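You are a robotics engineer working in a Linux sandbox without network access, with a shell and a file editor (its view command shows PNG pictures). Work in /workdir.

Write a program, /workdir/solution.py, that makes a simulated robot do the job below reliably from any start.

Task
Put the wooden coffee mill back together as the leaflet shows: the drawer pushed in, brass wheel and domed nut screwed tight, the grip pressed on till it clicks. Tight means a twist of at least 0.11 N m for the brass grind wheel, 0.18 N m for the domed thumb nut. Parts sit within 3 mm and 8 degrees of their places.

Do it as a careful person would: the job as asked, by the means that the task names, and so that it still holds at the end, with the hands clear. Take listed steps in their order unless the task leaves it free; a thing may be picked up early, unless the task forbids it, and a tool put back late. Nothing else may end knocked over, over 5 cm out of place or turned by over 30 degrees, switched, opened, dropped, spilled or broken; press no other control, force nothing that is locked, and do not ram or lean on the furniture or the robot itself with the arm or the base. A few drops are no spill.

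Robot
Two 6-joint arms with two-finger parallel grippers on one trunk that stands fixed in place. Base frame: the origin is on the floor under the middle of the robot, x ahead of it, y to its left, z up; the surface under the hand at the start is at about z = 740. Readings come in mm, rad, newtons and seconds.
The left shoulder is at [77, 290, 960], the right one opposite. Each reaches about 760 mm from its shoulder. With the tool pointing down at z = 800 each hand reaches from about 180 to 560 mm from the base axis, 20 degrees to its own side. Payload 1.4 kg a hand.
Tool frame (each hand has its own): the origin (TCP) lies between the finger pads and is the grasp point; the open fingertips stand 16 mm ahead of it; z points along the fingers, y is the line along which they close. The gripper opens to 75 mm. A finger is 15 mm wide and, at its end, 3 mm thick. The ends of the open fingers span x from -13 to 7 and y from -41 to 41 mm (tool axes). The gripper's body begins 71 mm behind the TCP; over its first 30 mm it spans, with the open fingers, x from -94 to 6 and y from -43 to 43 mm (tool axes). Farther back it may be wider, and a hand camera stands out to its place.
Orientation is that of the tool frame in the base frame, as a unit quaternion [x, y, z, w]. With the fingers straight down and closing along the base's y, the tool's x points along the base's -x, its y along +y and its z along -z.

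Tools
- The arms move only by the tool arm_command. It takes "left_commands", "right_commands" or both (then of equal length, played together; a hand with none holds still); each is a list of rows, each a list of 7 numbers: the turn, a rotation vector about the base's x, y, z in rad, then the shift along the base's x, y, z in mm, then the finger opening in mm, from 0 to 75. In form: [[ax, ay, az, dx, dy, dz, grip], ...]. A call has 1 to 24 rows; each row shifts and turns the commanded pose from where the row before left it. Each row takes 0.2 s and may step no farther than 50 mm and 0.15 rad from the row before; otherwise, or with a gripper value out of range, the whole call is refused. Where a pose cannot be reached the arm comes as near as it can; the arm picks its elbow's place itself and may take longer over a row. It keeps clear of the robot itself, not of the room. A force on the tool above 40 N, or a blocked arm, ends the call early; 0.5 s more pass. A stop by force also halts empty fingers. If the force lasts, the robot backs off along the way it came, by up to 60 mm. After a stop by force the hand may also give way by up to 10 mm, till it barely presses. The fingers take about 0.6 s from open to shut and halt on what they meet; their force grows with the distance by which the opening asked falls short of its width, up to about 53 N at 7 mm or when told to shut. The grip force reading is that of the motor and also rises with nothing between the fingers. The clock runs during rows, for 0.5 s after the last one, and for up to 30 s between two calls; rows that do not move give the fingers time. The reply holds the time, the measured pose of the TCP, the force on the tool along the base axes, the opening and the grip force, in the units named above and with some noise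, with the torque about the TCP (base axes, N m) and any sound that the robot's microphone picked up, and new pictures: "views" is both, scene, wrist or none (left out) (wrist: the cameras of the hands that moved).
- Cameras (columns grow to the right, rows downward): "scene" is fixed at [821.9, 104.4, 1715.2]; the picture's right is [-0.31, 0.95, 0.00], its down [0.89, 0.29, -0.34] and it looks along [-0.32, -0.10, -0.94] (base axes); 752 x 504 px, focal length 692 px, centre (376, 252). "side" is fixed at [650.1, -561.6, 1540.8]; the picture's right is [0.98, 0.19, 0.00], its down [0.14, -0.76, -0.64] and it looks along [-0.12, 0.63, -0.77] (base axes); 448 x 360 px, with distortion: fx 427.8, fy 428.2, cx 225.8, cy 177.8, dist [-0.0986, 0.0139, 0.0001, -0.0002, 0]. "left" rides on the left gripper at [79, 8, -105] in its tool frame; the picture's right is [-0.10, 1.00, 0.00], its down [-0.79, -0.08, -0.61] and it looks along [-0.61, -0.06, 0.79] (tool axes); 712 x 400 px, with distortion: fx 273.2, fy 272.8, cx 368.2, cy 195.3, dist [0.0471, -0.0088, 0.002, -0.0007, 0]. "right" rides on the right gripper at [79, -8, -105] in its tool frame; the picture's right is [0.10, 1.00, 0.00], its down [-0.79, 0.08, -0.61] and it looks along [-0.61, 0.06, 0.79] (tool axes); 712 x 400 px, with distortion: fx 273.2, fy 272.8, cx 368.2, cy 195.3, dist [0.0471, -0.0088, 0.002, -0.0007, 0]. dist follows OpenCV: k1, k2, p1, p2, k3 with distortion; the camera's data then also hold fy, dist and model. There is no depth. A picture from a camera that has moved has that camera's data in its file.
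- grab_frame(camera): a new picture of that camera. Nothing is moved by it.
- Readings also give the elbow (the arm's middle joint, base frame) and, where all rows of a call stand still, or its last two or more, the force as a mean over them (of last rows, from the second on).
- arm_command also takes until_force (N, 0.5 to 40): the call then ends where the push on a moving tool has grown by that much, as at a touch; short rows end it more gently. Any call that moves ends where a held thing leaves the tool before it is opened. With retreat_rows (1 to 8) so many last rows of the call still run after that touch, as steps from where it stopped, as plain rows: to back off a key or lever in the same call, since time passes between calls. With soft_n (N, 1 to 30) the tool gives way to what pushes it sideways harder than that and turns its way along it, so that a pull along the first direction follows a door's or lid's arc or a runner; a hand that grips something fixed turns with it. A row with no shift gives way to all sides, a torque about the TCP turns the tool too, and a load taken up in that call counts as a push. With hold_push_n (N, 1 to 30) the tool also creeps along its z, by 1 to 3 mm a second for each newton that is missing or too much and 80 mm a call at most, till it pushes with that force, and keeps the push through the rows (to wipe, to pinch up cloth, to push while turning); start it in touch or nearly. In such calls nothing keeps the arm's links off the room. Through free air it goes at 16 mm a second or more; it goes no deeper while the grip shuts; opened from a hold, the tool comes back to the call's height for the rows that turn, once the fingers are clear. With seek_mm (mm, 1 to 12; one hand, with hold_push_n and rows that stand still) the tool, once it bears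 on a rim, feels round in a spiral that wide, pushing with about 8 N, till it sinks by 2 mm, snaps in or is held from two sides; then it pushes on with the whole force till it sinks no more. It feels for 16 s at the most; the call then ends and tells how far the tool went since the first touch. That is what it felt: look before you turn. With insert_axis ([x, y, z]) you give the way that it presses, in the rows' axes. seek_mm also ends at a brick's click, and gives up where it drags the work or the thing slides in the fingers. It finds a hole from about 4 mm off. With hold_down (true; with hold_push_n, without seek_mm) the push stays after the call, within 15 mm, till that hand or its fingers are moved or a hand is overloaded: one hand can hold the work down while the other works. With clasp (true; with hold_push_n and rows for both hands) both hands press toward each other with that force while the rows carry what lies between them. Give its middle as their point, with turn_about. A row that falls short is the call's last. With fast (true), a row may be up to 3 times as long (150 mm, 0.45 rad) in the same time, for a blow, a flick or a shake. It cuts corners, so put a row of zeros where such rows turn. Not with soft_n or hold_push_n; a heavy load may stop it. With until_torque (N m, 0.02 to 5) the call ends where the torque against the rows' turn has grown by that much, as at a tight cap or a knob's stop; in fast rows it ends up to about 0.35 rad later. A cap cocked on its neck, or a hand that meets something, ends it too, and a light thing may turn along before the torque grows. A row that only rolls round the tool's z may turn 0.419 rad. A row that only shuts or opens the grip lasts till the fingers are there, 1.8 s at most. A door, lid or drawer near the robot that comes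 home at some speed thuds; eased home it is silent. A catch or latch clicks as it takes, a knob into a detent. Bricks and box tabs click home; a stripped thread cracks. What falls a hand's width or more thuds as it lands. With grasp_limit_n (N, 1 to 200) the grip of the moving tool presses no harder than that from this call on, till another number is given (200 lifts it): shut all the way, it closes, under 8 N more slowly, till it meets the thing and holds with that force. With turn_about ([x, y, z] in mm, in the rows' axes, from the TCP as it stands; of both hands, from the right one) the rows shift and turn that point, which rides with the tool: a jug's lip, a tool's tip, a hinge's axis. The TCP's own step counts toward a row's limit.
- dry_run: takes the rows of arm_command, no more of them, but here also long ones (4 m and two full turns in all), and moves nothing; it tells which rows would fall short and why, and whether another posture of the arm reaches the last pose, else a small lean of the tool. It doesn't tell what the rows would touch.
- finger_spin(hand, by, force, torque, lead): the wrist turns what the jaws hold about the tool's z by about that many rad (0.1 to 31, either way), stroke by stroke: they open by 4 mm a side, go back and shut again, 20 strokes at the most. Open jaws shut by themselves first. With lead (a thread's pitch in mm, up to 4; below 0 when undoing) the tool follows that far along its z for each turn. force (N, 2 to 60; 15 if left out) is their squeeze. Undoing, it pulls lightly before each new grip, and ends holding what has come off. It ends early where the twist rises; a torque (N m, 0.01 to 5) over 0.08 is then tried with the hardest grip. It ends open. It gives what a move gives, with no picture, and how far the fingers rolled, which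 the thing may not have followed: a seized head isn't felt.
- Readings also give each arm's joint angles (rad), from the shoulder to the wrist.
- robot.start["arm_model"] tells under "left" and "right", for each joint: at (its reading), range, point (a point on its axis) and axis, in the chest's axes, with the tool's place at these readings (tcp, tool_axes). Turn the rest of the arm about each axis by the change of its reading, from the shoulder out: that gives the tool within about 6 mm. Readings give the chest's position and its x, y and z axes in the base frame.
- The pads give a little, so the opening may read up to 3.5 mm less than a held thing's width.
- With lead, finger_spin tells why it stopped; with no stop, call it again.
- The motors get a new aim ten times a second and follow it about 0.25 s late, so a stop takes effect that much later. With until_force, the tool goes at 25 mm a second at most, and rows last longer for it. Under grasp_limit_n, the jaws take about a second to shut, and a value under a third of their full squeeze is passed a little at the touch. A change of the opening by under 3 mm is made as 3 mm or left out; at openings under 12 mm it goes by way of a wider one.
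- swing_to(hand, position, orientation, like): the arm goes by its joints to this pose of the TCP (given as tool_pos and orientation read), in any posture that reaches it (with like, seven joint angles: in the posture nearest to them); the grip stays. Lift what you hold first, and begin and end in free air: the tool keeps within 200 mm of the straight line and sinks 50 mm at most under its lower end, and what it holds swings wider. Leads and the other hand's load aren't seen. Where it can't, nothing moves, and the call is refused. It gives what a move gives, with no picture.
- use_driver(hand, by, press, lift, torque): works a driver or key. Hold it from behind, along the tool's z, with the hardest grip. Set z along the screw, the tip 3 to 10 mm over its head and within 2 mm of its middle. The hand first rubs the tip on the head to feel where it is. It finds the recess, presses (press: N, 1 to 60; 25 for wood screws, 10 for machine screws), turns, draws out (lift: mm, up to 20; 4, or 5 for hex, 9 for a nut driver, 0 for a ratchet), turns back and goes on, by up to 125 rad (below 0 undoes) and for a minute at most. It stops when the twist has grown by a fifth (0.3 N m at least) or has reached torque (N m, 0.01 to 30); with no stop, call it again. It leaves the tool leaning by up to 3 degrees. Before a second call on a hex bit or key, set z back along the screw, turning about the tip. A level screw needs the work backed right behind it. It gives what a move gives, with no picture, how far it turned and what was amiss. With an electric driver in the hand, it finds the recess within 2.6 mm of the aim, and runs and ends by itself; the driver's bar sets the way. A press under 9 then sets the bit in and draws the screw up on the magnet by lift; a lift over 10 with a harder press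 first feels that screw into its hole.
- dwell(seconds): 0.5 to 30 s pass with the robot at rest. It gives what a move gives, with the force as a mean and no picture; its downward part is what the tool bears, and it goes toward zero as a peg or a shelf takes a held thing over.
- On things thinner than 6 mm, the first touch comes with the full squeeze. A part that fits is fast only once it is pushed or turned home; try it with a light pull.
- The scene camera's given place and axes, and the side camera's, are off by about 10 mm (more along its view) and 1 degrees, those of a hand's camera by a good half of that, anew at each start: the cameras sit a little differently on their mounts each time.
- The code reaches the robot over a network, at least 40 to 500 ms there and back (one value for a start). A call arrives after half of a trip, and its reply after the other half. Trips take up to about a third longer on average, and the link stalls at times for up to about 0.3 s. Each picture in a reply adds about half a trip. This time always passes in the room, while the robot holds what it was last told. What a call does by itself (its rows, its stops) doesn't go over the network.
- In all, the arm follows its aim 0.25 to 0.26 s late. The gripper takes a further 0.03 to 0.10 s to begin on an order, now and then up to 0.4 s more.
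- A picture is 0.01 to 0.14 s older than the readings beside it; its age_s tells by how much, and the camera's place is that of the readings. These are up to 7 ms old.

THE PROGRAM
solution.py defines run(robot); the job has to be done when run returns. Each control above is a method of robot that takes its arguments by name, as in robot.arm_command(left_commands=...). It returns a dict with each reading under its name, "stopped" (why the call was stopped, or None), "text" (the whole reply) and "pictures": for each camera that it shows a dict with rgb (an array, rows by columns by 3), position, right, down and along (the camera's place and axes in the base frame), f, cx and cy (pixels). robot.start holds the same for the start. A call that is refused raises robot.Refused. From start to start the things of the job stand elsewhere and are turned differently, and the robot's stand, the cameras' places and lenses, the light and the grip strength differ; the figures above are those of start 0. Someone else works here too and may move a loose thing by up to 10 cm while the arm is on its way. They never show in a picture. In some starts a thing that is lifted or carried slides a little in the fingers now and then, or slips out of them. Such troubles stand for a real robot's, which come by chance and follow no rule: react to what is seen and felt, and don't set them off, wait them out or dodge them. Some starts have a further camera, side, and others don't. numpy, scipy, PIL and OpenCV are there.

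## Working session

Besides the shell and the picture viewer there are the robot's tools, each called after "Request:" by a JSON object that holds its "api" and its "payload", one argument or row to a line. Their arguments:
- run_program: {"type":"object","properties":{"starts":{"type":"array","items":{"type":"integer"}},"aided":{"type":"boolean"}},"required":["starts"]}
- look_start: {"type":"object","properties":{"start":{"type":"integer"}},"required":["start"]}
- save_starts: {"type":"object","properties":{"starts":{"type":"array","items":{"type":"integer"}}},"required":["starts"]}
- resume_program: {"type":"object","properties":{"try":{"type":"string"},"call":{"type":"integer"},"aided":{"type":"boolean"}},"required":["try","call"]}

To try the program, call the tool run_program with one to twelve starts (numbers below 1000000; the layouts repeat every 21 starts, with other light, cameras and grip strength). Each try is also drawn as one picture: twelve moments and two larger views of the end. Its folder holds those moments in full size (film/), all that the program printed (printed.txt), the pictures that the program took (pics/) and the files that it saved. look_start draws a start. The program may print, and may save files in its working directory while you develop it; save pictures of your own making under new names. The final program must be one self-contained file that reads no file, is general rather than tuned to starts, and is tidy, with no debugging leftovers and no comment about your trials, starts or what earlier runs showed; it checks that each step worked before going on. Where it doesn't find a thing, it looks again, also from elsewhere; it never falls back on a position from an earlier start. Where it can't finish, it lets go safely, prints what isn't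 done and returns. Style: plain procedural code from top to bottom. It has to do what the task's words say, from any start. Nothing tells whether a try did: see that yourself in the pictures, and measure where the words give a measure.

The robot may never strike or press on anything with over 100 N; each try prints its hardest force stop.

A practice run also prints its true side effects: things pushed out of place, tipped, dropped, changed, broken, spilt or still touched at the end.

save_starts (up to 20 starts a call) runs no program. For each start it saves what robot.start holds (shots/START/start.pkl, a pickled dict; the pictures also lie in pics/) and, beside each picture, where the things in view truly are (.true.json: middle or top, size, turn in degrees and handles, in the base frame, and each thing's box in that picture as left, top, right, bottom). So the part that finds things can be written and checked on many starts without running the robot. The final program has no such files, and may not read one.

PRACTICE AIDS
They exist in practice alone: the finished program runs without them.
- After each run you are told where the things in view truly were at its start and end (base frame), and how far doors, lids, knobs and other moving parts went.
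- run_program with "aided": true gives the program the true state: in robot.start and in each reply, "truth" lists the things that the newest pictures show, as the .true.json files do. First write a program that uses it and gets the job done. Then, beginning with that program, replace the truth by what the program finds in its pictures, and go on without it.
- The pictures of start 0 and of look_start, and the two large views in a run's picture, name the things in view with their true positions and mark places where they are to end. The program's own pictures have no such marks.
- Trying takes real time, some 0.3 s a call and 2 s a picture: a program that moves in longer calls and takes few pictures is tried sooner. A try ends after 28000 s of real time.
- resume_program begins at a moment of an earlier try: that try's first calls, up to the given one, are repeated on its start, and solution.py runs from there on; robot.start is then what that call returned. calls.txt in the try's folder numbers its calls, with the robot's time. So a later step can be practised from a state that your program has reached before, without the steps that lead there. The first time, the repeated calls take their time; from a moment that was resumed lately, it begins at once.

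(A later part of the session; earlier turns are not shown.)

View /workdir/v/a.png

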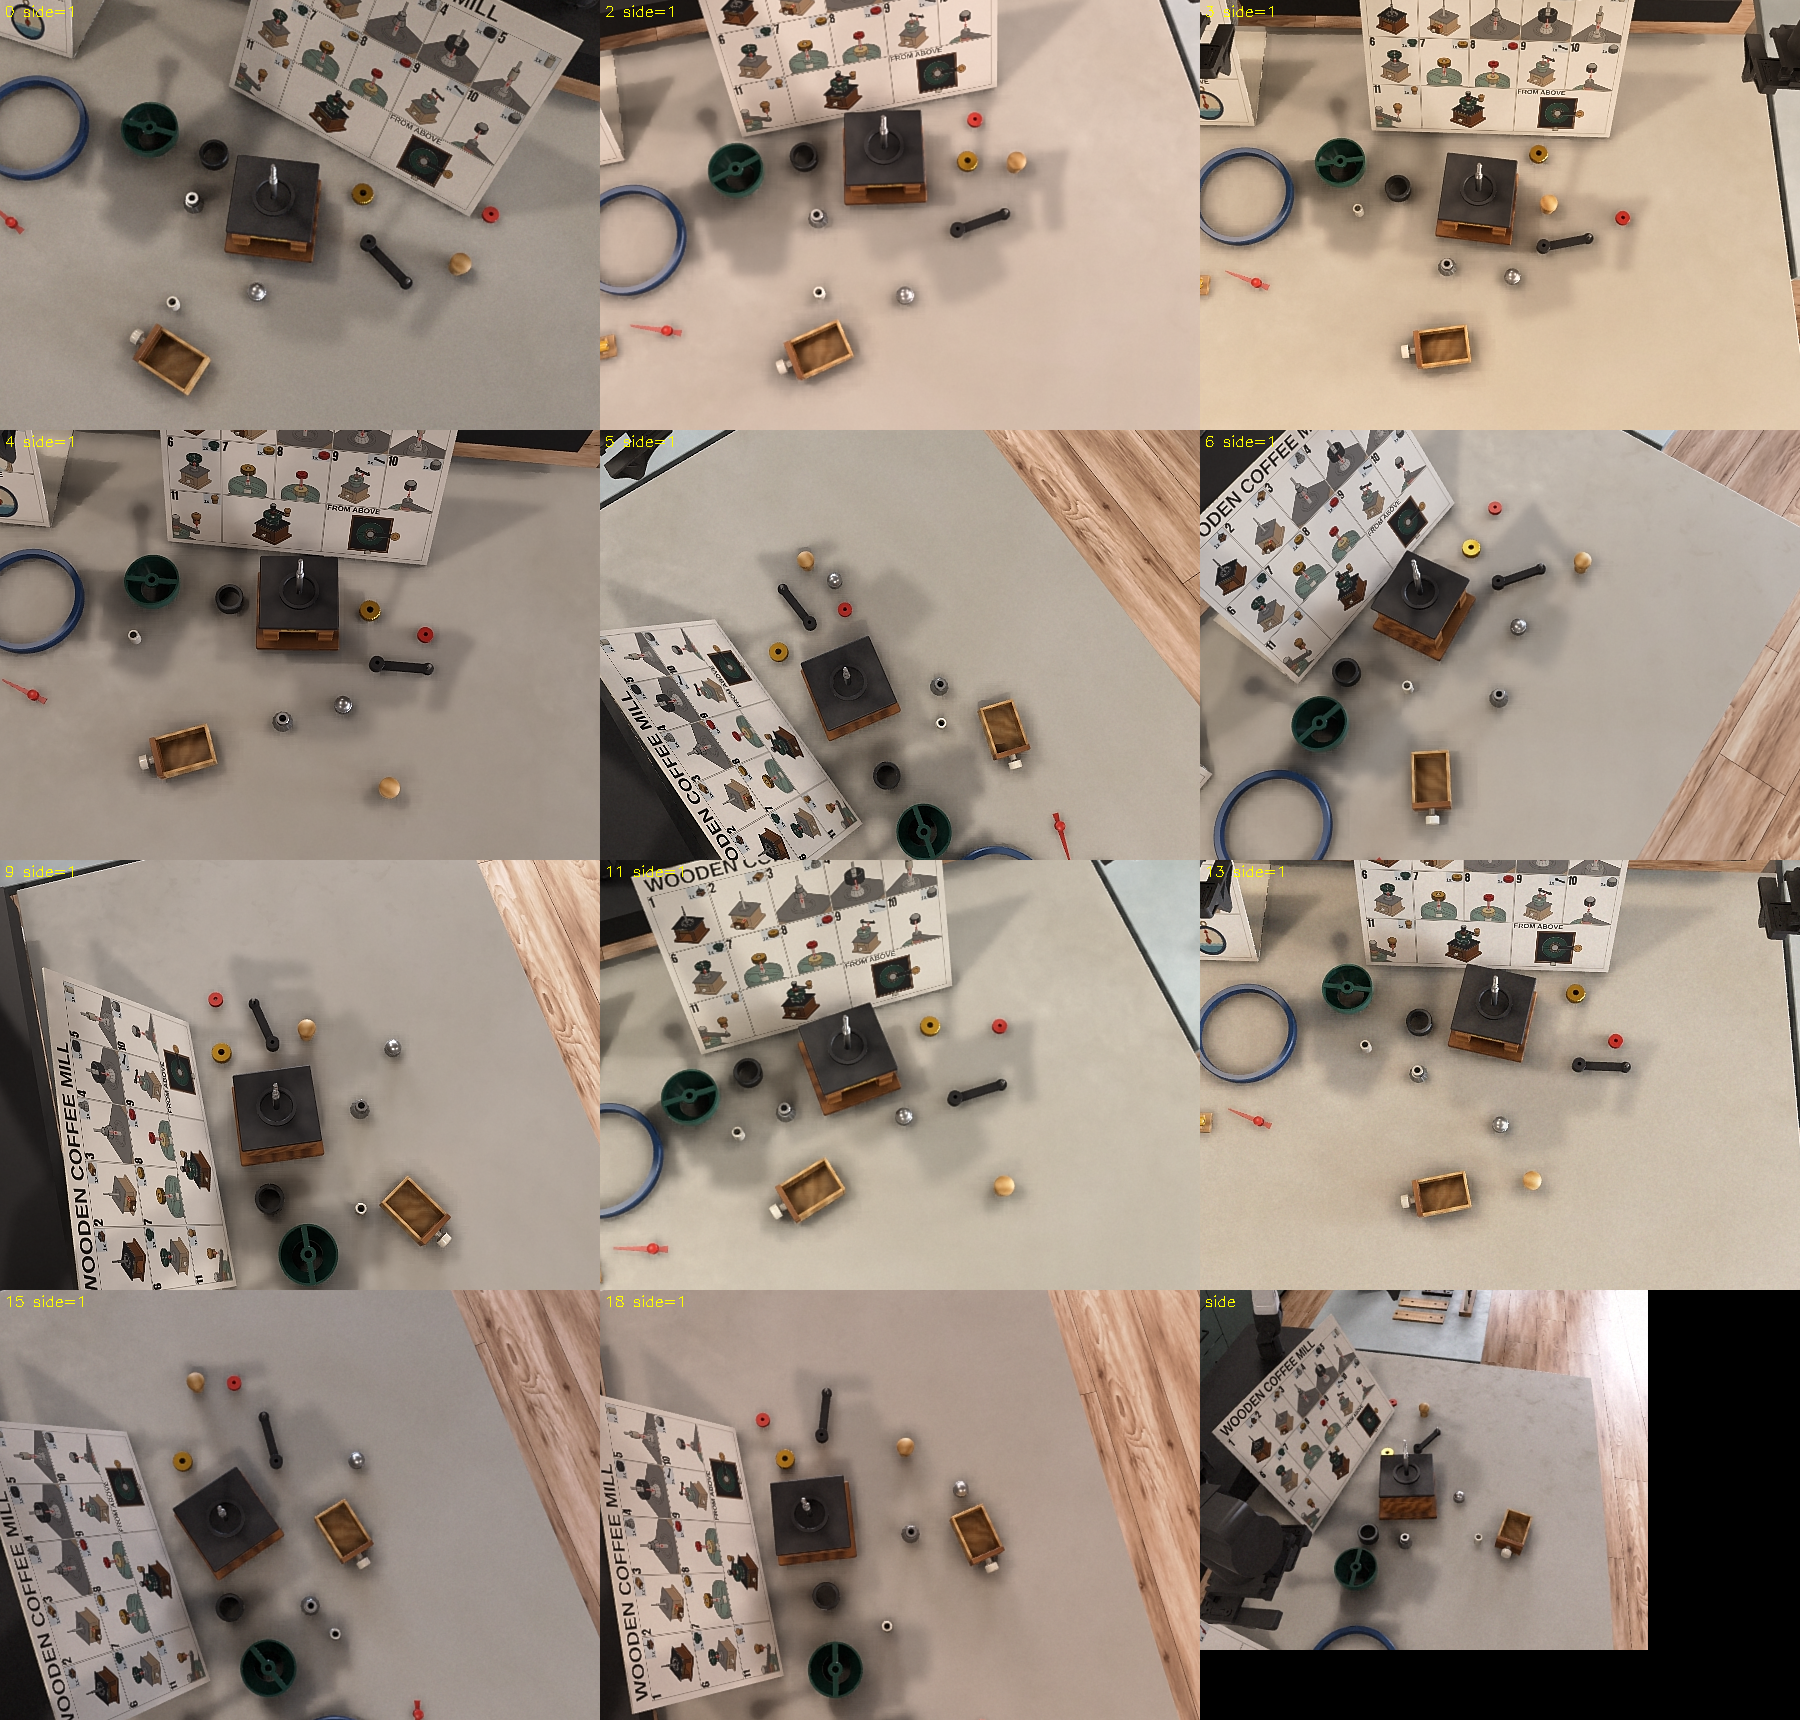

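```bash
cd /workdir/dev; ls -la . p old/p_ctx3; wc -l p/*.py h.py; cat mk.sh
```

```text
.:
total 294080
drwxr-xr-x 4 agent agent      4096 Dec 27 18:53 .
drwxr-xr-x 9 agent agent      4096 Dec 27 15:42 ..
-rw-r--r-- 1 agent agent 300911915 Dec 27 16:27 cal4.pkl
-rw-r--r-- 1 agent agent       222 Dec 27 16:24 core.py
-rw-r--r-- 1 agent agent      1116 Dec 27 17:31 e10.py
-rw-r--r-- 1 agent agent      1069 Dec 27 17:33 e11.py
-rw-r--r-- 1 agent agent       227 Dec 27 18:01 e12.py
-rw-r--r-- 1 agent agent      1293 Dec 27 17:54 e13.py
-rw-r--r-- 1 agent agent      1461 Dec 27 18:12 e14.py
-rw-r--r-- 1 agent agent      2458 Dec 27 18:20 e15.py
-rw-r--r-- 1 agent agent      1458 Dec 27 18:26 e16.py
-rw-r--r-- 1 agent agent      1138 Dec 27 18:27 e17.py
-rw-r--r-- 1 agent agent      1324 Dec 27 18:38 e18.py
-rw-r--r-- 1 agent agent       868 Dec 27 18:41 e19.py
-rw-r--r-- 1 agent agent      1180 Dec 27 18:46 e20.py
-rw-r--r-- 1 agent agent       819 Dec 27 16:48 e5.py
-rw-r--r-- 1 agent agent       732 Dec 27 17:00 e6.py
-rw-r--r-- 1 agent agent       558 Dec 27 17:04 e7.py
-rw-r--r-- 1 agent agent      1823 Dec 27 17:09 e8.py
-rw-r--r-- 1 agent agent      1433 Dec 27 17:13 e9.py
-rw-r--r-- 1 agent agent      1156 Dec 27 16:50 fake.py
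-rw-r--r-- 1 agent agent      6975 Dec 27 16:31 geo5.py
-rw-r--r-- 1 agent agent      5337 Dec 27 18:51 h.py
-rw-r--r-- 1 agent agent      1806 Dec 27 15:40 kin0.py
-rw-r--r-- 1 agent agent      1583 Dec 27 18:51 lay.py
-rw-r--r-- 1 agent agent       165 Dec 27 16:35 lay2.py
-rw-r--r-- 1 agent agent      1513 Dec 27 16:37 lay3.py
-rw-r--r-- 1 agent agent       420 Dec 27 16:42 lay4.py
-rw-r--r-- 1 agent agent      1271 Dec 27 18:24 maps.py
-rwxr-xr-x 1 agent agent       107 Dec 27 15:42 mk.sh
drwxr-xr-x 3 agent agent      4096 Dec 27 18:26 old
drwxr-xr-x 2 agent agent      4096 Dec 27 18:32 p
-rw-r--r-- 1 agent agent      1241 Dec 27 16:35 plot.py
-rw-r--r-- 1 agent agent      1174 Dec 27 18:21 t10.py
-rw-r--r-- 1 agent agent       711 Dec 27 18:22 t11.py
-rw-r--r-- 1 agent agent       501 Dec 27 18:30 t12.py
-rw-r--r-- 1 agent agent       621 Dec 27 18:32 t13.py
-rw-r--r-- 1 agent agent      1020 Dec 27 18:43 t14.py
-rw-r--r-- 1 agent agent      1149 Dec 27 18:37 t15.py
-rw-r--r-- 1 agent agent      1731 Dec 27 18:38 t16.py
-rw-r--r-- 1 agent agent       875 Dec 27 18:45 t17.py
-rw-r--r-- 1 agent agent       528 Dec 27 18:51 t18.py
-rw-r--r-- 1 agent agent       324 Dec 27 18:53 t19.py
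-rw-r--r-- 1 agent agent      2724 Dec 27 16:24 t2.py
-rw-r--r-- 1 agent agent      3493 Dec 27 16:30 t4.py
-rw-r--r-- 1 agent agent       536 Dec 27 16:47 t5.py
-rw-r--r-- 1 agent agent       928 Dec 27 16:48 t6.py
-rw-r--r-- 1 agent agent       386 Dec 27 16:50 t7.py
-rw-r--r-- 1 agent agent       618 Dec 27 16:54 t8.py
-rw-r--r-- 1 agent agent       547 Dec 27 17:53 t9.py
-rw-r--r-- 1 agent agent       840 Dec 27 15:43 tile.py
-rw-r--r-- 1 agent agent       868 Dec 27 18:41 tmp_watch.py

old/p_ctx3:
total 80
drwxr-xr-x 2 agent agent  4096 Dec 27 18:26 .
drwxr-xr-x 3 agent agent  4096 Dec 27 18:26 ..
-rw-r--r-- 1 agent agent  1934 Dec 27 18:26 0_head.py
-rw-r--r-- 1 agent agent  6624 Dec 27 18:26 1_kin.py
-rw-r--r-- 1 agent agent  7668 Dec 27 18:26 2_mesh.py
-rw-r--r-- 1 agent agent 11973 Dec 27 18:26 3_vision.py
-rw-r--r-- 1 agent agent  7416 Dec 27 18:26 4_calib.py
-rw-r--r-- 1 agent agent 10654 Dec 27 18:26 5_motion.py
-rw-r--r-- 1 agent agent  4750 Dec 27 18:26 6_survey.py
-rw-r--r-- 1 agent agent 11383 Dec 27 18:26 7_handle.py

p:
total 84
drwxr-xr-x 2 agent agent  4096 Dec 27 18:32 .
drwxr-xr-x 4 agent agent  4096 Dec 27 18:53 ..
-rw-r--r-- 1 agent agent  1934 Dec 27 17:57 0_head.py
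-rw-r--r-- 1 agent agent  6624 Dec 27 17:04 1_kin.py
-rw-r--r-- 1 agent agent  7668 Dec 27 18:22 2_mesh.py
-rw-r--r-- 1 agent agent 11992 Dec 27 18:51 3_vision.py
-rw-r--r-- 1 agent agent  7416 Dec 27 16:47 4_calib.py
-rw-r--r-- 1 agent agent 10916 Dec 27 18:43 5_motion.py
-rw-r--r-- 1 agent agent  4750 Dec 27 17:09 6_survey.py
-rw-r--r-- 1 agent agent 12852 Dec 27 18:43 7_handle.py
   44 p/0_head.py
  155 p/1_kin.py
  116 p/2_mesh.py
  216 p/3_vision.py
  126 p/4_calib.py
  216 p/5_motion.py
   91 p/6_survey.py
  214 p/7_handle.py
   70 h.py
 1248 total
#!/bin/bash
cd /workdir/dev; cat "$@" > ../solution.py; python3 -m py_compile ../solution.py && echo built
```

```bash
cd /workdir/dev; cat p/0_head.py p/1_kin.py
```

```text
"""Puts the wooden coffee mill together with two arms."""
import cv2
import numpy as np
from scipy import linalg, ndimage, sparse
from scipy.sparse.csgraph import connected_components
from scipy.spatial.distance import cdist
from scipy.spatial.transform import Rotation

# Lengths are in mm, angles in rad, forces in N.
UP = np.array([0.0, 0.0, 1.0])
DEGREE = np.pi / 180
TABLE = 740.0
SIDE = {"left": 1.0, "right": -1.0}
OTHER = {"left": "right", "right": "left"}

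ARM_ROOT = np.array([60.0, 300.0, 960.0])
UPPER_ARM, FOREARM, TOOL_AHEAD, TOOL_ASIDE = 264.0, np.hypot(245, 60), 166.3, 44.0
JOINT_LOW = np.array([-1.2, -1.5, 0.48, -1.45, -1.45, -1.98])
JOINT_HIGH = np.array([1.2, 2.0, 3.0, 1.45, 1.45, 1.98])
STIFFNESS = np.array([80.0, 80.0, 80.0, 10.0, 10.0, 10.0])  # N m per rad
ROW_GRAIN = np.repeat([10.0, 1e4], 3)
FRICTION = np.array([0.15, 0.25, 0.3, 0.22, 0.25, 0.22]) * DEGREE

# What an arm's readings leave out: where each kind of error lies in the vector, its usual value and its spread.
OFFSET, SAG, PLAY, MOUNT, BASE = (slice(k, k + 6) for k in range(0, 30, 6))
USUAL_ERRORS = np.r_[np.zeros(6), np.array([0, 0.045, 0.035, 0.32, 0.37, 0]) * DEGREE,
                     -0.37, -0.04, -0.04, -0.03, -0.12, -0.14, np.zeros(6), 0, 0, 0, 0, -0.9 * DEGREE, 0]
ERROR_SPREAD = np.r_[np.array([1, 1, 1, 4, 2.5, 3]) * DEGREE, np.array([1e-3, 0.012, 0.02, 0.06, 0.1, 1e-3]) * DEGREE,
                     0.1, 0.03, 0.03, 0.03, 0.03, 0.05, 7, 4, 7, np.full(3, 0.4 * DEGREE),
                     12, 4, 6, np.array([0.2, 0.2, 0.01]) * DEGREE]
EDGE_NOISE = 0.7
POSE_SLACK = np.r_[0.35, 0.6, 0.35, np.full(3, 0.07 * DEGREE)]

ARM = {}       # per hand: calibration, last command and what it holds
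WORLD = {}     # per thing: its pose in the room
MOUNTED = []   # the things that ride on the mill
LINK = {}      # the robot and its newest readings



class Trouble(Exception):
    """A step of the job that could not be done."""


# ---------------------------------------------------------------- poses

def pose_of(turn=np.eye(3), shift=(0, 0, 0)):
    """A 4 x 4 pose, or a stack of them."""
    turn, shift = np.asarray(turn, float), np.asarray(shift, float)
    pose = np.zeros(np.broadcast_shapes(turn.shape[:-2], shift.shape[:-1]) + (4, 4))
    pose[..., :3, :3], pose[..., :3, 3], pose[..., 3, 3] = turn, shift, 1
    return pose


def spin(vector):
    return Rotation.from_rotvec(np.reshape(vector, (-1, 3))).as_matrix().reshape(np.shape(vector) + (3,))


def upright(point, yaw=0.0):
    return pose_of(spin(np.multiply.outer(yaw, UP)), point)


def apply(pose, points):
    return np.asarray(points, float) @ pose[:3, :3].T + pose[:3, 3]


def shifted(pose, shift):
    return pose_of(pose[..., :3, :3], pose[..., :3, 3] + shift)


def nudged(pose, step):
    """The pose shifted by step[:3] and turned about its own origin by step[3:], both in room axes."""
    return pose_of(spin(step[..., 3:]) @ pose[..., :3, :3], pose[..., :3, 3] + step[..., :3])


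def step_between(start, end):
    turn = Rotation.from_matrix(end[..., :3, :3] @ np.swapaxes(start[..., :3, :3], -1, -2))
    return np.concatenate([end[..., :3, 3] - start[..., :3, 3], turn.as_rotvec()], -1)


def swung(pose, point, angle):
    """The pose turned about the vertical through a point."""
    return upright(point, angle) @ shifted(pose, -np.asarray(point, float))


def yaw_of(pose):
    return np.arctan2(pose[..., 1, 0] - pose[..., 0, 1], pose[..., 0, 0] + pose[..., 1, 1])


def lean_of(pose):
    return np.arccos(np.clip(pose[..., 2, 2], -1, 1))


def wrapped(angle, period=2 * np.pi):
    return (angle + period / 2) % period - period / 2


def level(angle):
    """The horizontal unit vector of a heading."""
    return np.stack([np.cos(angle), np.sin(angle), np.zeros_like(angle)], -1)


def tool_pose(point, heading, pitch):
    """Jaws level, fingers leaning from straight down by the pitch toward the heading."""
    heading, pitch = np.broadcast_arrays(np.asarray(heading, float), np.asarray(pitch, float))
    sine, cosine = np.sin(pitch)[..., None], np.cos(pitch)[..., None]
    ahead = level(heading)
    return pose_of(np.stack([-cosine * ahead - sine * UP, level(heading + np.pi / 2), sine * ahead - cosine * UP], -1), point)


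# ---------------------------------------------------------------- the arms

def chain(hand, joints):
    """Tool pose and link points for joints (azimuth, shoulder, elbow, wrist pitch, wrist swing, roll)."""
    azimuth, shoulder, elbow, wrist, swing, roll = np.moveaxis(np.asarray(joints, float)[..., None], -2, 0)
    out, across = level(azimuth[..., 0]), level(azimuth[..., 0] + np.pi / 2)

    def way(angle):
        return np.sin(angle) * out + np.cos(angle) * UP

    root = ARM_ROOT * [1, SIDE[hand], 1] + 20 * out
    knee = root + UPPER_ARM * way(shoulder)
    bend = knee + 60 * way(shoulder + elbow - np.pi / 2)
    cuff = bend + 245 * way(shoulder + elbow)
    palm = cuff + 74 * way(shoulder + elbow + wrist)
    under = way(shoulder + elbow + wrist + np.pi / 2)
    z = np.cos(swing) * way(shoulder + elbow + wrist) + np.sin(swing) * across
    x = np.cos(roll) * under + np.sin(roll) * np.cross(z, under)
    tool = pose_of(np.stack([x, np.cross(z, x), z], -1), palm + TOOL_AHEAD * z + TOOL_ASIDE * x)
    return tool, (root, knee, bend, cuff, palm, under)


def unchain(hand, tool):
    """The joints that give a tool pose; out of reach, the elbow comes out straight."""
    x, z = tool[..., :3, 0], tool[..., :3, 2]
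    palm = tool[..., :3, 3] - TOOL_AHEAD * z - TOOL_ASIDE * x - ARM_ROOT * [1, SIDE[hand], 1]
    azimuth = np.arctan2(palm[..., 1], palm[..., 0])
    out = level(azimuth)
    swing = np.arcsin(np.clip((z * level(azimuth + np.pi / 2)).sum(-1), -1, 1))
    pitch = np.arctan2((z * out).sum(-1), -z[..., 2])
    reach, rise = (palm * out).sum(-1) - 20 - 74 * np.sin(pitch), palm[..., 2] + 74 * np.cos(pitch)
    fold = np.arccos(np.clip((reach ** 2 + rise ** 2 - UPPER_ARM ** 2 - FOREARM ** 2) / (2 * UPPER_ARM * FOREARM), -1, 1))
    shoulder = np.arctan2(reach, rise) - np.arctan2(FOREARM * np.sin(fold), UPPER_ARM + FOREARM * np.cos(fold))
    elbow = fold + np.arctan2(60, 245)
    under = -np.cos(pitch)[..., None] * out - np.sin(pitch)[..., None] * UP
    roll = np.arctan2((x * np.cross(z, under)).sum(-1), (x * under).sum(-1))
    return np.stack([azimuth, shoulder, elbow, np.pi - pitch - shoulder - elbow, swing, roll], -1)


def gravity_load(hand, joints):
    """The torque of the arm's own weight on each joint, in N m."""
    tool, (root, knee, bend, cuff, palm, _) = chain(hand, joints[..., None, :] + 1e-4 * np.eye(7, 6))
    energy = 9.81e-3 * (0.735 * (root + knee) + 0.49 * (bend + cuff) + 0.235 * (cuff + palm)
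                        + 1.1 * palm + 73.5 * tool[..., :3, 2])[..., 2]
    return (energy[..., 6:] - energy[..., :6]) / 1e-4


def joint_error(errors, load, lag):
    """How far the links stand from the motors' readings: offset, sag under their weight, and play."""
    return errors[..., OFFSET] + errors[..., SAG] * load + errors[..., PLAY] * np.clip(lag, -0.008, 0.008)


def base_of(hand, errors):
    root = ARM_ROOT * [1, SIDE[hand], 1]
    return nudged(upright(root), errors[..., BASE]) @ upright(-root)


def mount_of(hand, errors):
    return nudged(ARM[hand]["mount"], errors[..., MOUNT])


def true_tool(hand, joints, lag):
    """Where the fingers truly are when the motors read these joints and trail their aim by lag."""
    arm = ARM[hand]
    return arm["base"] @ chain(hand, joints + joint_error(arm["errors"], gravity_load(hand, joints), lag))[0] @ arm["fingers"]


def link_joints(hand, tool):
    """The angles of the links that put the fingers at a true pose."""
    return unchain(hand, np.linalg.inv(ARM[hand]["base"]) @ tool @ np.linalg.inv(ARM[hand]["fingers"]))


def motor_joints(hand, links):
    return links - joint_error(ARM[hand]["errors"], gravity_load(hand, links), 0.0)


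def range_left(hand, links):
    """How far the joints are from the ends of their range; a stretched arm bends its wrist less far."""
    motors = motor_joints(hand, links)
    return np.minimum(np.minimum(motors - JOINT_LOW, JOINT_HIGH - motors).min(-1), 1.05 + 0.42 * motors[..., 2] - motors[..., 3])


def jacobian(hand, joints):
    """For each joint, the tool's shift (m) and turn per rad."""
    tools = chain(hand, joints[..., None, :] + 1e-5 * np.eye(7, 6))[0]
    return step_between(tools[..., 6:, :, :].repeat(6, -3).reshape(-1, 4, 4), tools[..., :6, :, :].reshape(-1, 4, 4)).reshape(
        joints.shape + (6,)) * np.repeat([1e2, 1e5], 3)
```

```bash
cd /workdir/dev; cat p/2_mesh.py p/3_vision.py
```

```text
# ---------------------------------------------------------------- shapes

def tube(rings):
    """Corners and quadrilateral faces of a solid given as a row of closed rings."""
    count, sides = rings.shape[:2]
    faces = [[i * sides + k, i * sides + (k + 1) % sides, (i + 1) * sides + (k + 1) % sides, (i + 1) * sides + k]
             for i in range(count - 1) for k in range(sides)]
    return rings.reshape(-1, 3), np.array(faces)


def lathe(profile, pose=np.eye(4), sides=32):
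    """A turned solid from (radius, height) pairs, running from the foot outward and up."""
    circle = level(np.arange(sides) * 2 * np.pi / sides)
    return tube(np.array([apply(pose, radius * circle + height * UP) for radius, height in profile]))


def loft(levels):
    """A solid from rectangles (x from, x to, y from, y to, height), running as for lathe."""
    return tube(np.array([[[x1, y1, z], [x0, y1, z], [x0, y0, z], [x1, y0, z]] for x0, x1, y0, y1, z in levels], float))


def slab(profile, x=0.0, y=0.0):
    """A closed solid from (half width, half depth, height) triples around (x, y)."""
    profile = [(0, 0, profile[0][2]), *profile, (0, 0, profile[-1][2])]
    return loft([(x - a, x + a, y - b, y + b, z) for a, b, z in profile])


def model(*solids, spacing=1.5, counts=None):
    """Triangles of some solids, and points along their edges with the normals of the two faces there."""
    triangles, edges = [], []
    for corners, faces in solids:
        quad = corners[faces]
        normal = np.cross(quad[:, 2] - quad[:, 0], quad[:, 3] - quad[:, 1])
        normal /= np.linalg.norm(normal, axis=1, keepdims=True) + 1e-12
        triangles += [quad[:, [0, 1, 2]], quad[:, [0, 2, 3]]]
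        owner = {(face[k], face[(k + 1) % 4]): i for i, face in enumerate(faces.tolist()) for k in range(4)}
        edges += [[corners[a], corners[b], normal[i], normal[owner[b, a]]]
                  for (a, b), i in owner.items() if a < b and (b, a) in owner]
    edges, triangles = np.array(edges), np.concatenate(triangles)
    bend, length = (edges[:, 2] * edges[:, 3]).sum(1), np.linalg.norm(edges[:, 1] - edges[:, 0], axis=1)
    if counts is None:
        counts = np.where((bend < 0.9999) & (length > 0.2), np.ceil(length / spacing), 0).astype(int)
    share = np.concatenate([(np.arange(count) + 0.5) / max(count, 1) for count in counts])[:, None]
    edges, bend, length = (np.repeat(values, counts, axis=0) for values in (edges, bend, length))
    area = np.linalg.norm(np.cross(triangles[:, 1] - triangles[:, 0], triangles[:, 2] - triangles[:, 0]), axis=1)
    return {"points": edges[:, 0] + share * (edges[:, 1] - edges[:, 0]), "along": (edges[:, 1] - edges[:, 0]) / length[:, None],
            "normals": edges[:, 2:], "sharp": bend < 0.75, "triangles": triangles[area > 1e-6], "counts": counts}


def ring(bore, radius, low, high, pose=np.eye(4)):
    return lathe([(bore, low), (radius, low), (radius, high), (bore, high), (bore, low)], pose)


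def finger(side):
    """A finger in the tool's axes, with its pad on the middle plane."""
    levels = [(0, 0, 0, -66), (-60, 7.4, 23, -66), (-60, 7.4, 23, -54), (-44, 6.7, 17.3, -38), (-33.7, 6.1, 11.4, -23),
              (-26, 5.7, 6.4, -8), (-9.6, 5.8, 2.7, 14.6), (-8, 4.4, 1, 15.5), (0, 0, 0.5, 15.5)]
    return loft([(back, front, *sorted((0.5 * side, thick * side)), z) for back, front, thick, z in levels])


def box(x, y, low, high, at=(0, 0), rounding=0.0):
    """A solid to keep clear of: its pose, its half sizes and the radius of its upright edges."""
    return upright([*at, (low + high) / 2]), np.array([x, y, (high - low) / 2]), rounding


def post(radius, low, high, at=(0, 0)):
    return box(radius, radius, low, high, at, radius)


MILL, DRAWER, CONE, BURR, SLEEVE, HOPPER = "mill box", "drawer", "cone burr", "ring burr", "sleeve", "hopper"
WHEEL, LOCK, CRANK, NUT, GRIP, LEAFLET, SPINDLE = "brass wheel", "lock ring", "crank", "domed nut", "grip", "leaflet", "spindle"
PIN = np.array([77.5, 0.0, 0.0])

# Each thing's origin is at the middle of its foot; the crank's is under its hub, the drawer's behind its front.
SHAPES = {
    MILL: model(slab([(62.3, 62.3, 2.5), (64, 64, 4.2), (64, 64, 12.6), (62, 62, 14.6)]), slab([(52, 52, 14.6), (52, 52, 79)]),
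                slab([(56.6, 56.6, 79), (57.6, 57.6, 80), (57.6, 57.6, 84), (56.6, 56.6, 85)]), ring(26.6, 28.5, 85, 90),
                lathe([(0, 85), (4.7, 85), (4.7, 152.6), (3.7, 153.6), (0, 153.6)], sides=24)),
    SPINDLE: model(lathe([(0, 153.6), (2.6, 153.6), (2.6, 189), (1.6, 190), (0, 190)], sides=24), spacing=1),
    DRAWER: model(loft([(0, 0, 0, 0, 0), (-26, 26, 0, 76.5, 0), (-26, 26, 0, 76.5, 32.6), (-22.3, 22.3, 0, 72.8, 32.6),
                        (-22.3, 22.3, 0, 72.8, 3), (0, 0, 0, 0, 3)]), slab([(27.5, 3.65, 0), (27.5, 3.65, 37.9)], y=-3.65),
                  lathe([(0, 0), (4.5, 0), (4.5, 11), (9.8, 11), (9.8, 22), (0, 22)], pose_of(spin([np.pi / 2, 0, 0]), [0, -7.3, 20.5]))),
    CONE: model(lathe([(5.1, 0), (15.1, 0), (15.1, 3.8), (10.9, 14.4), (8.9, 14.4), (8.9, 26), (5.1, 26), (5.1, 0)])),
    BURR: model(lathe([(16.4, 0), (22, 0), (22, 18.5), (20.7, 19.8), (16.4, 19.8), (16.4, 0)])),
    SLEEVE: model(ring(5.15, 8, 0, 22)),
    HOPPER: model(lathe([(23, 0), (26, 0), (26, 17), (42, 33), (42, 48.8), (39, 48.8), (39, 34), (23, 18), (23, 0)], sides=48),
                  ring(5.4, 10, 41, 48.8), *(slab([(15, 3.8, 44), (15, 3.8, 48.8)], x) for x in (-24, 24))),
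    WHEEL: model(ring(5, 15.5, 0, 12.4)),
    LOCK: model(ring(3.2, 11.9, 0, 8.2)),
    CRANK: model(ring(3, 11, 0, 16), slab([(30, 6.6, 0), (30, 6.6, 7.5)], 39),
                 lathe([(0, 0), (9.1, 0), (9.1, 7.4), (2.8, 7.4), (2.8, 20.5), (1.8, 22), (0, 22)], upright(PIN))),
    NUT: model(lathe([(0, 0), (12.8, 0), (12.8, 13.5), (12, 13.5), (9.3, 18.7), (6.2, 20.8), (0, 21.5)])),
    GRIP: model(lathe([(0, 0), (11, 0), (11, 20.6), (14.4, 22.3), (14.6, 28.3), (13.9, 31.5), (7.1, 37), (0, 37.2)])),
    LEAFLET: model(loft([(0, 0, -93, -93, 2), (-210, 210, -96, -90, 2), (-210, 210, 55, 61, 264), (0, 0, 58, 58, 264)]), spacing=4),
}
FINGERS = {side: model(finger(side)) for side in (1, -1)}

SOLIDS = {
    MILL: [box(64, 64, 0, 15), box(52, 52, 15, 79), box(58, 58, 79, 85), post(28.5, 85, 90), post(4.8, 85, 154)],
    SPINDLE: [post(2.8, 154, 190)],
    DRAWER: [box(28, 3.7, 0, 38, (0, -3.7)), box(10, 11, 10, 31, (0, -18)), box(26, 38, 0, 3, (0, 38)), box(26, 2, 0, 33, (0, 74.5)),
             box(2, 38, 0, 33, (-24, 38)), box(2, 38, 0, 33, (24, 38))],
    CONE: [post(15, 0, 8), post(13, 8, 15), post(9, 15, 26)], BURR: [post(22, 0, 20)], SLEEVE: [post(8, 0, 22)],
    HOPPER: [post(26, 0, 20), post(42, 25, 49)], WHEEL: [post(16, 0, 12)], LOCK: [post(12, 0, 8)],
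    CRANK: [post(11, 0, 16), box(39, 7, 0, 8, (39, 0)), post(9.5, 0, 8, PIN[:2]), post(3, 8, 22, PIN[:2])],
    NUT: [post(13, 0, 21.5)], GRIP: [post(11, 0, 21), post(14.5, 21, 37)],
    LEAFLET: [(pose_of(spin([-30 * DEGREE, 0, 0]), [0, -17.5, 133]), np.array([210, 3, 152]), 0.0), box(210, 96, 0, 6), box(30, 50, 0, 170, (0, 48))],
}
# Places that are not this job's: the robot's own trunk and the neighbouring work places with their leaflets.
KEEP_OUT = [box(150, 230, 0, 900), box(190, 300, TABLE, TABLE + 22, (570, -625)), box(190, 200, TABLE, TABLE + 45, (570, -715)),
            box(400, 200, TABLE, TABLE + 270, (500, 830)),
            *((upright([261, -620, TABLE], np.pi / 2) @ pose, half + 4, 0.0) for pose, half, _ in SOLIDS[LEAFLET])]
WEIGHT = {DRAWER: 0.4, CONE: 0.5, BURR: 0.9, HOPPER: 1.3, WHEEL: 0.6, CRANK: 0.5, NUT: 0.5}
EXTENT = {name: np.linalg.norm(shape["points"], axis=1).max() for name, shape in SHAPES.items()}


# ---------------------------------------------------------------- seeing

def to_pixels(view, points):
    """Pixel places of points given in the camera's axes."""
    depth = np.maximum(points[..., 2], 1.0)
    x, y = np.clip(points[..., 0] / depth, -2, 2), np.clip(points[..., 1] / depth, -1.3, 1.3)
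    (k1, k2, p1, p2, k3), lens = view["dist"], view["lens"]
    r = x * x + y * y
    gain = 1 + r * (k1 + r * (k2 + r * k3))
    return np.stack([lens[0, 0] * (x * gain + 2 * p1 * x * y + p2 * (r + 2 * x * x)) + lens[0, 2],
                     lens[1, 1] * (y * gain + p1 * (r + 2 * y * y) + 2 * p2 * x * y) + lens[1, 2]], -1)


def to_rays(view, pixels):
    """Directions, in the camera's axes, in which these pixels look."""
    flat = cv2.undistortPointsIter(np.asarray(pixels, float)[:, None], view["lens"], view["dist"], None, None, (3, 20, 1e-9))
    return np.c_[flat[:, 0], np.ones(len(flat))]


def values_at(image, pixels):
    """The values of the nearest pixels."""
    column, row = np.moveaxis(np.rint(pixels).astype(int), -1, 0)
    return image[np.clip(row, 0, image.shape[0] - 1), np.clip(column, 0, image.shape[1] - 1)]


def hidden(points, triangles):
    """Which points lie behind one of the triangles; all in the camera's axes."""
    a, b, c = triangles[:, 0], triangles[:, 1], triangles[:, 2]
    volume = (a * np.cross(b, c)).sum(1)
    a, b, c, volume = (values[volume < -1e-3] for values in (a, b, c, volume))
    u, v, w = ((np.cross(p, q) / volume[:, None]) @ points.T for p, q in ((b, c), (c, a), (a, b)))
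    return ((u >= 0) & (v >= 0) & (w >= 0) & (u + v + w > 1 + 0.7 / np.linalg.norm(points, axis=1))).any(0)


def outline(view, shape, place, screens=(), cell=3.0):
    """Indices of the edge points of a shape that the camera sees; place takes the shape to the camera's axes."""
    eye = -place[:3, 3] @ place[:3, :3]
    facing = np.einsum("nkj,nj->nk", shape["normals"], eye - shape["points"]) > 0
    index = np.r_[np.where(facing[:, 0] != facing[:, 1])[0], np.where(shape["sharp"] & facing.all(1))[0]]
    points = apply(place, shape["points"][index])
    pixels = to_pixels(view, points)
    keep = np.where((points[:, 2] > 25) & values_at(view["free"], pixels).astype(bool))[0]
    keep = keep[np.unique((pixels[keep] // cell) @ [1, 4096], return_index=True)[1]]
    for triangles in (apply(place, shape["triangles"]), *screens):
        keep = keep[~hidden(points[keep], triangles)]
    return index[keep]


def edge_frame(view, points, along):
    """Pixel places and unit normals, in the picture, of edge points given in the camera's axes."""
    pixels = to_pixels(view, points)
    run = to_pixels(view, points + 0.1 * along) - pixels
    run /= np.linalg.norm(run, axis=-1, keepdims=True) + 1e-9
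    return pixels, np.stack([-run[..., 1], run[..., 0]], -1)


def find_edges(view, pixels, normals, reach):
    """Distance along each normal to the likeliest edge in the picture, and how clear that edge is (0 to 1)."""
    steps = np.arange(-np.ceil(reach) - 1.5, np.ceil(reach) + 1.6, 0.5)
    runs = np.array([-1.2, 0, 1.2])[:, None] * (normals[:, ::-1] * [1, -1])[:, None]
    grid = (pixels[:, None] + steps[:, None] * normals[:, None])[:, :, None] + runs[:, None]
    samples = cv2.remap(view["image"], grid.reshape(len(pixels), -1, 2).astype(np.float32), None, cv2.INTER_LINEAR,
                        borderMode=cv2.BORDER_REPLICATE)
    profile = samples.reshape(len(pixels), len(steps), 3, 3).mean(2)
    slope = np.linalg.norm(profile[:, 2:] - profile[:, :-2], axis=-1)
    before, here, after = slope[:, :-2], slope[:, 1:-1], slope[:, 2:]
    clear = ((here >= after) & (here > before)) * here ** 2 / (here ** 2 + 9.0 ** 2)
    row, best = np.arange(len(pixels)), (clear * here ** 0.25 * np.exp(-(steps[2:-2] / reach) ** 2)).argmax(1)
    between = np.clip((after - before) / (2 * here - before - after + 1e-6), -1, 1)[row, best]
    return steps[best + 2] + 0.25 * between, clear[row, best]


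def edge_rows(view, shape, pose, index, reach):
    """For edge points of a shape: where they are in the room, the picture's offset there, its rate per mm and its weight."""
    place = np.linalg.inv(view["pose"]) @ pose
    points = apply(place, shape["points"][index])
    pixels, normals = edge_frame(view, points, shape["along"][index] @ place[:3, :3].T)
    offset, clear = find_edges(view, pixels, normals, reach)
    rate = ((to_pixels(view, points[:, None] + 0.01 * view["pose"][:3, :3]) - pixels[:, None]) * normals[:, None]).sum(-1) / 0.01
    return apply(pose, shape["points"][index]), offset, rate, clear / (1 + (offset / (0.4 * reach)) ** 2)


def camera_pose(picture):
    left, _, right = np.linalg.svd(np.column_stack([picture["right"], picture["down"], picture["along"]]))
    return pose_of(left @ right, picture["position"])


def finger_poses(tool, gap):
    return {side: tool @ upright([0, side * gap / 2, 0]) for side in FINGERS}


def blot(mask, view, points, margin):
    """Blanks the part of a picture mask that these room points span."""
    local = apply(np.linalg.inv(view["pose"]), points)
    hull = cv2.convexHull(np.rint(to_pixels(view, local[local[:, 2] > 5])).astype(np.int32))
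    if hull is not None:
        cv2.fillConvexPoly(mask, hull, 0)
        cv2.polylines(mask, [hull], True, 0, 2 * margin)


def view_of(camera, picture):
    """A picture with what the arms read when it was taken."""
    rgb = np.ascontiguousarray(picture["rgb"][..., :3])
    view = {"camera": camera, "rgb": rgb, "image": cv2.GaussianBlur(rgb, (0, 0), 0.6),
            "lens": np.array([[picture["f"], 0, picture["cx"] - 0.5], [0, picture.get("fy", picture["f"]), picture["cy"] - 0.5], [0, 0, 1]]),
            "dist": np.array(picture.get("dist", np.zeros(5)), float), "arms": {hand: (*posture(hand), gap_of(hand)) for hand in SIDE}}
    if camera not in SIDE:
        return placed_view(view, LINK.get(camera, camera_pose(picture)))
    view["joints"], view["lag"], view["gap"] = view["arms"][camera]
    return placed_view(view, true_tool(camera, view["joints"], view["lag"]) @ eye_of(camera))


def placed_view(view, pose):
    """A view with its camera at this pose, and with the robot's own body masked out."""
    view = {**view, "pose": pose, "free": np.pad(np.ones(np.subtract(view["rgb"].shape[:2], 8), np.uint8), 4), "fingers": {}}
    view.pop("slope", None)
    for hand, (joints, lag, gap) in view["arms"].items():
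        if hand == view["camera"]:
            tool = view["tool"] = pose @ np.linalg.inv(eye_of(hand))
            blot(view["free"], view, apply(tool, slab([(52, 62, -92), (52, 62, -60)], -42)[0]), 5)
        else:
            tool = true_tool(hand, joints, lag)
            centres, radii = arm_balls(hand, link_joints(hand, tool)[None], np.zeros((0, 4)))
            centres = apply(np.linalg.inv(pose), centres[0])
            for centre, pixel, radius in zip(centres, to_pixels(view, centres), radii):
                if centre[2] > radius:
                    cv2.circle(view["free"], np.rint(pixel).astype(int), int(view["lens"][0, 0] * (radius + 4) / centre[2]), 0, -1)
        view["fingers"][hand] = [apply(place, FINGERS[side]["triangles"]) for side, place in finger_poses(tool, gap).items()]
    return view


def eye_of(hand):
    """The hand camera's pose in the axes of the fingers."""
    return np.linalg.inv(ARM[hand]["fingers"]) @ mount_of(hand, ARM[hand]["errors"])


def look(camera):
    return view_of(camera, LINK["robot"].grab_frame(camera=camera)["pictures"][camera])


def seen_edges(view, name, pose, others, cell=3.0):
    """The outline of a thing, less what the fingers and the other things cover."""
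    to_camera = np.linalg.inv(view["pose"])
    sight = pose[:3, 3] - view["pose"][:3, 3]
    screens = [triangles for pair in view["fingers"].values() for triangles in pair]
    for other, other_pose in others.items():
        offset = other_pose[:3, 3] - view["pose"][:3, 3]
        aside = np.linalg.norm(offset - sight * np.clip(offset @ sight / (sight @ sight), 0, 1))
        if other != name and aside < EXTENT[name] + EXTENT[other]:
            screens.append(apply(other_pose, SHAPES[other]["triangles"]))
    return outline(view, SHAPES[name], to_camera @ pose, [apply(to_camera, triangles) for triangles in screens], cell)


def fit(views, poses, spreads, reaches=(3, 2, 1.5, 1.2, 1), slack=POSE_SLACK):
    """Moves things, and the cameras within their slack, till the things' outlines lie on the pictures' edges.

    Returns the new poses and, for each thing, the share of its outline that lies on an edge and that outline's length.
    """
    names, views = list(poses), [dict(view) for view in views]
    first = np.array([*poses.values(), *(view["pose"] for view in views)])
    trust = 1 / np.r_[np.concatenate([spreads[name] for name in names]), np.tile(slack, len(views))] ** 2
    now, edges = first, {}
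    for turn, reach in enumerate(reaches):
        system, pull = np.diag(trust), -trust * step_between(first, now).ravel()
        placed = {**WORLD, **dict(zip(names, now))}
        on_edge, total = np.zeros(len(names)), np.zeros(len(names))
        for k, view in enumerate(views, len(names)):
            view["pose"] = now[k]
            for i, name in enumerate(names):
                if turn % 2 == 0:
                    edges[k, i] = seen_edges(view, name, now[i], placed)
                if len(edges[k, i]) < 4:
                    continue
                points, offset, rate, weight = edge_rows(view, SHAPES[name], now[i], edges[k, i], reach)
                rows = np.c_[rate, np.cross(points - now[i, :3, 3], rate), -rate, -np.cross(points - now[k, :3, 3], rate)]
                where = np.r_[6 * i:6 * i + 6, 6 * k:6 * k + 6]
                system[np.ix_(where, where)] += rows.T @ (rows * weight[:, None]) / EDGE_NOISE ** 2
                pull[where] += rows.T @ (weight * offset) / EDGE_NOISE ** 2
                on_edge[i] += (weight > 0.12).sum()
                total[i] += len(weight)
        now = nudged(now, np.linalg.solve(system, pull).reshape(-1, 6))
    return dict(zip(names, now)), {name: (on_edge[i] / max(total[i], 1), total[i]) for i, name in enumerate(names)}, now[len(names):]


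def edge_score(view, name, pose, shifts, others):
    """For each shift of a thing: how much of its outline runs along edges, and that outline's length."""
    index = seen_edges(view, name, pose, others, 4.0)
    if not len(index):
        return np.zeros(len(shifts)), 0
    if "slope" not in view:
        smooth = cv2.GaussianBlur(view["rgb"].astype(np.float32), (0, 0), 1.0)
        across, down = (cv2.Sobel(smooth, -1, *way) / 8 for way in ((1, 0), (0, 1)))
        terms = np.dstack([(across ** 2 - down ** 2).sum(2), 2 * (across * down).sum(2)])
        view["slope"] = (terms * (view["free"] / ((across ** 2 + down ** 2).sum(2) + 16))[..., None]).astype(np.float16)
    to_camera = np.linalg.inv(view["pose"])
    points = apply(to_camera @ pose, SHAPES[name]["points"][index])
    x, y = edge_frame(view, points, SHAPES[name]["along"][index] @ (to_camera @ pose)[:3, :3].T)[1].T
    slope = values_at(view["slope"], to_pixels(view, points + (shifts @ to_camera[:3, :3].T)[:, None]))
    return np.maximum(slope[..., 0] * (x * x - y * y) + slope[..., 1] * 2 * x * y, 0).sum(1), len(index)


def grid(span, step, heights=(0,)):
    line = np.arange(-np.ceil(span / step), np.ceil(span / step) + 1) * step
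    return np.stack(np.meshgrid(line, line, heights), -1).reshape(-1, 3)


def best_place(views, name, poses, shifts):
    """Of some poses of a thing, each with some shifts, the one whose outline the pictures bear out best."""
    scores = []
    for pose in poses:
        parts = [edge_score(view, name, pose, shifts, WORLD) for view in views]
        scores.append(sum(score for score, _ in parts) / (sum(count for _, count in parts) + 10))
    which, shift = np.unravel_index(np.argmax(scores), np.shape(scores))
    return shifted(poses[which], shifts[shift]), scores[which][shift]
```

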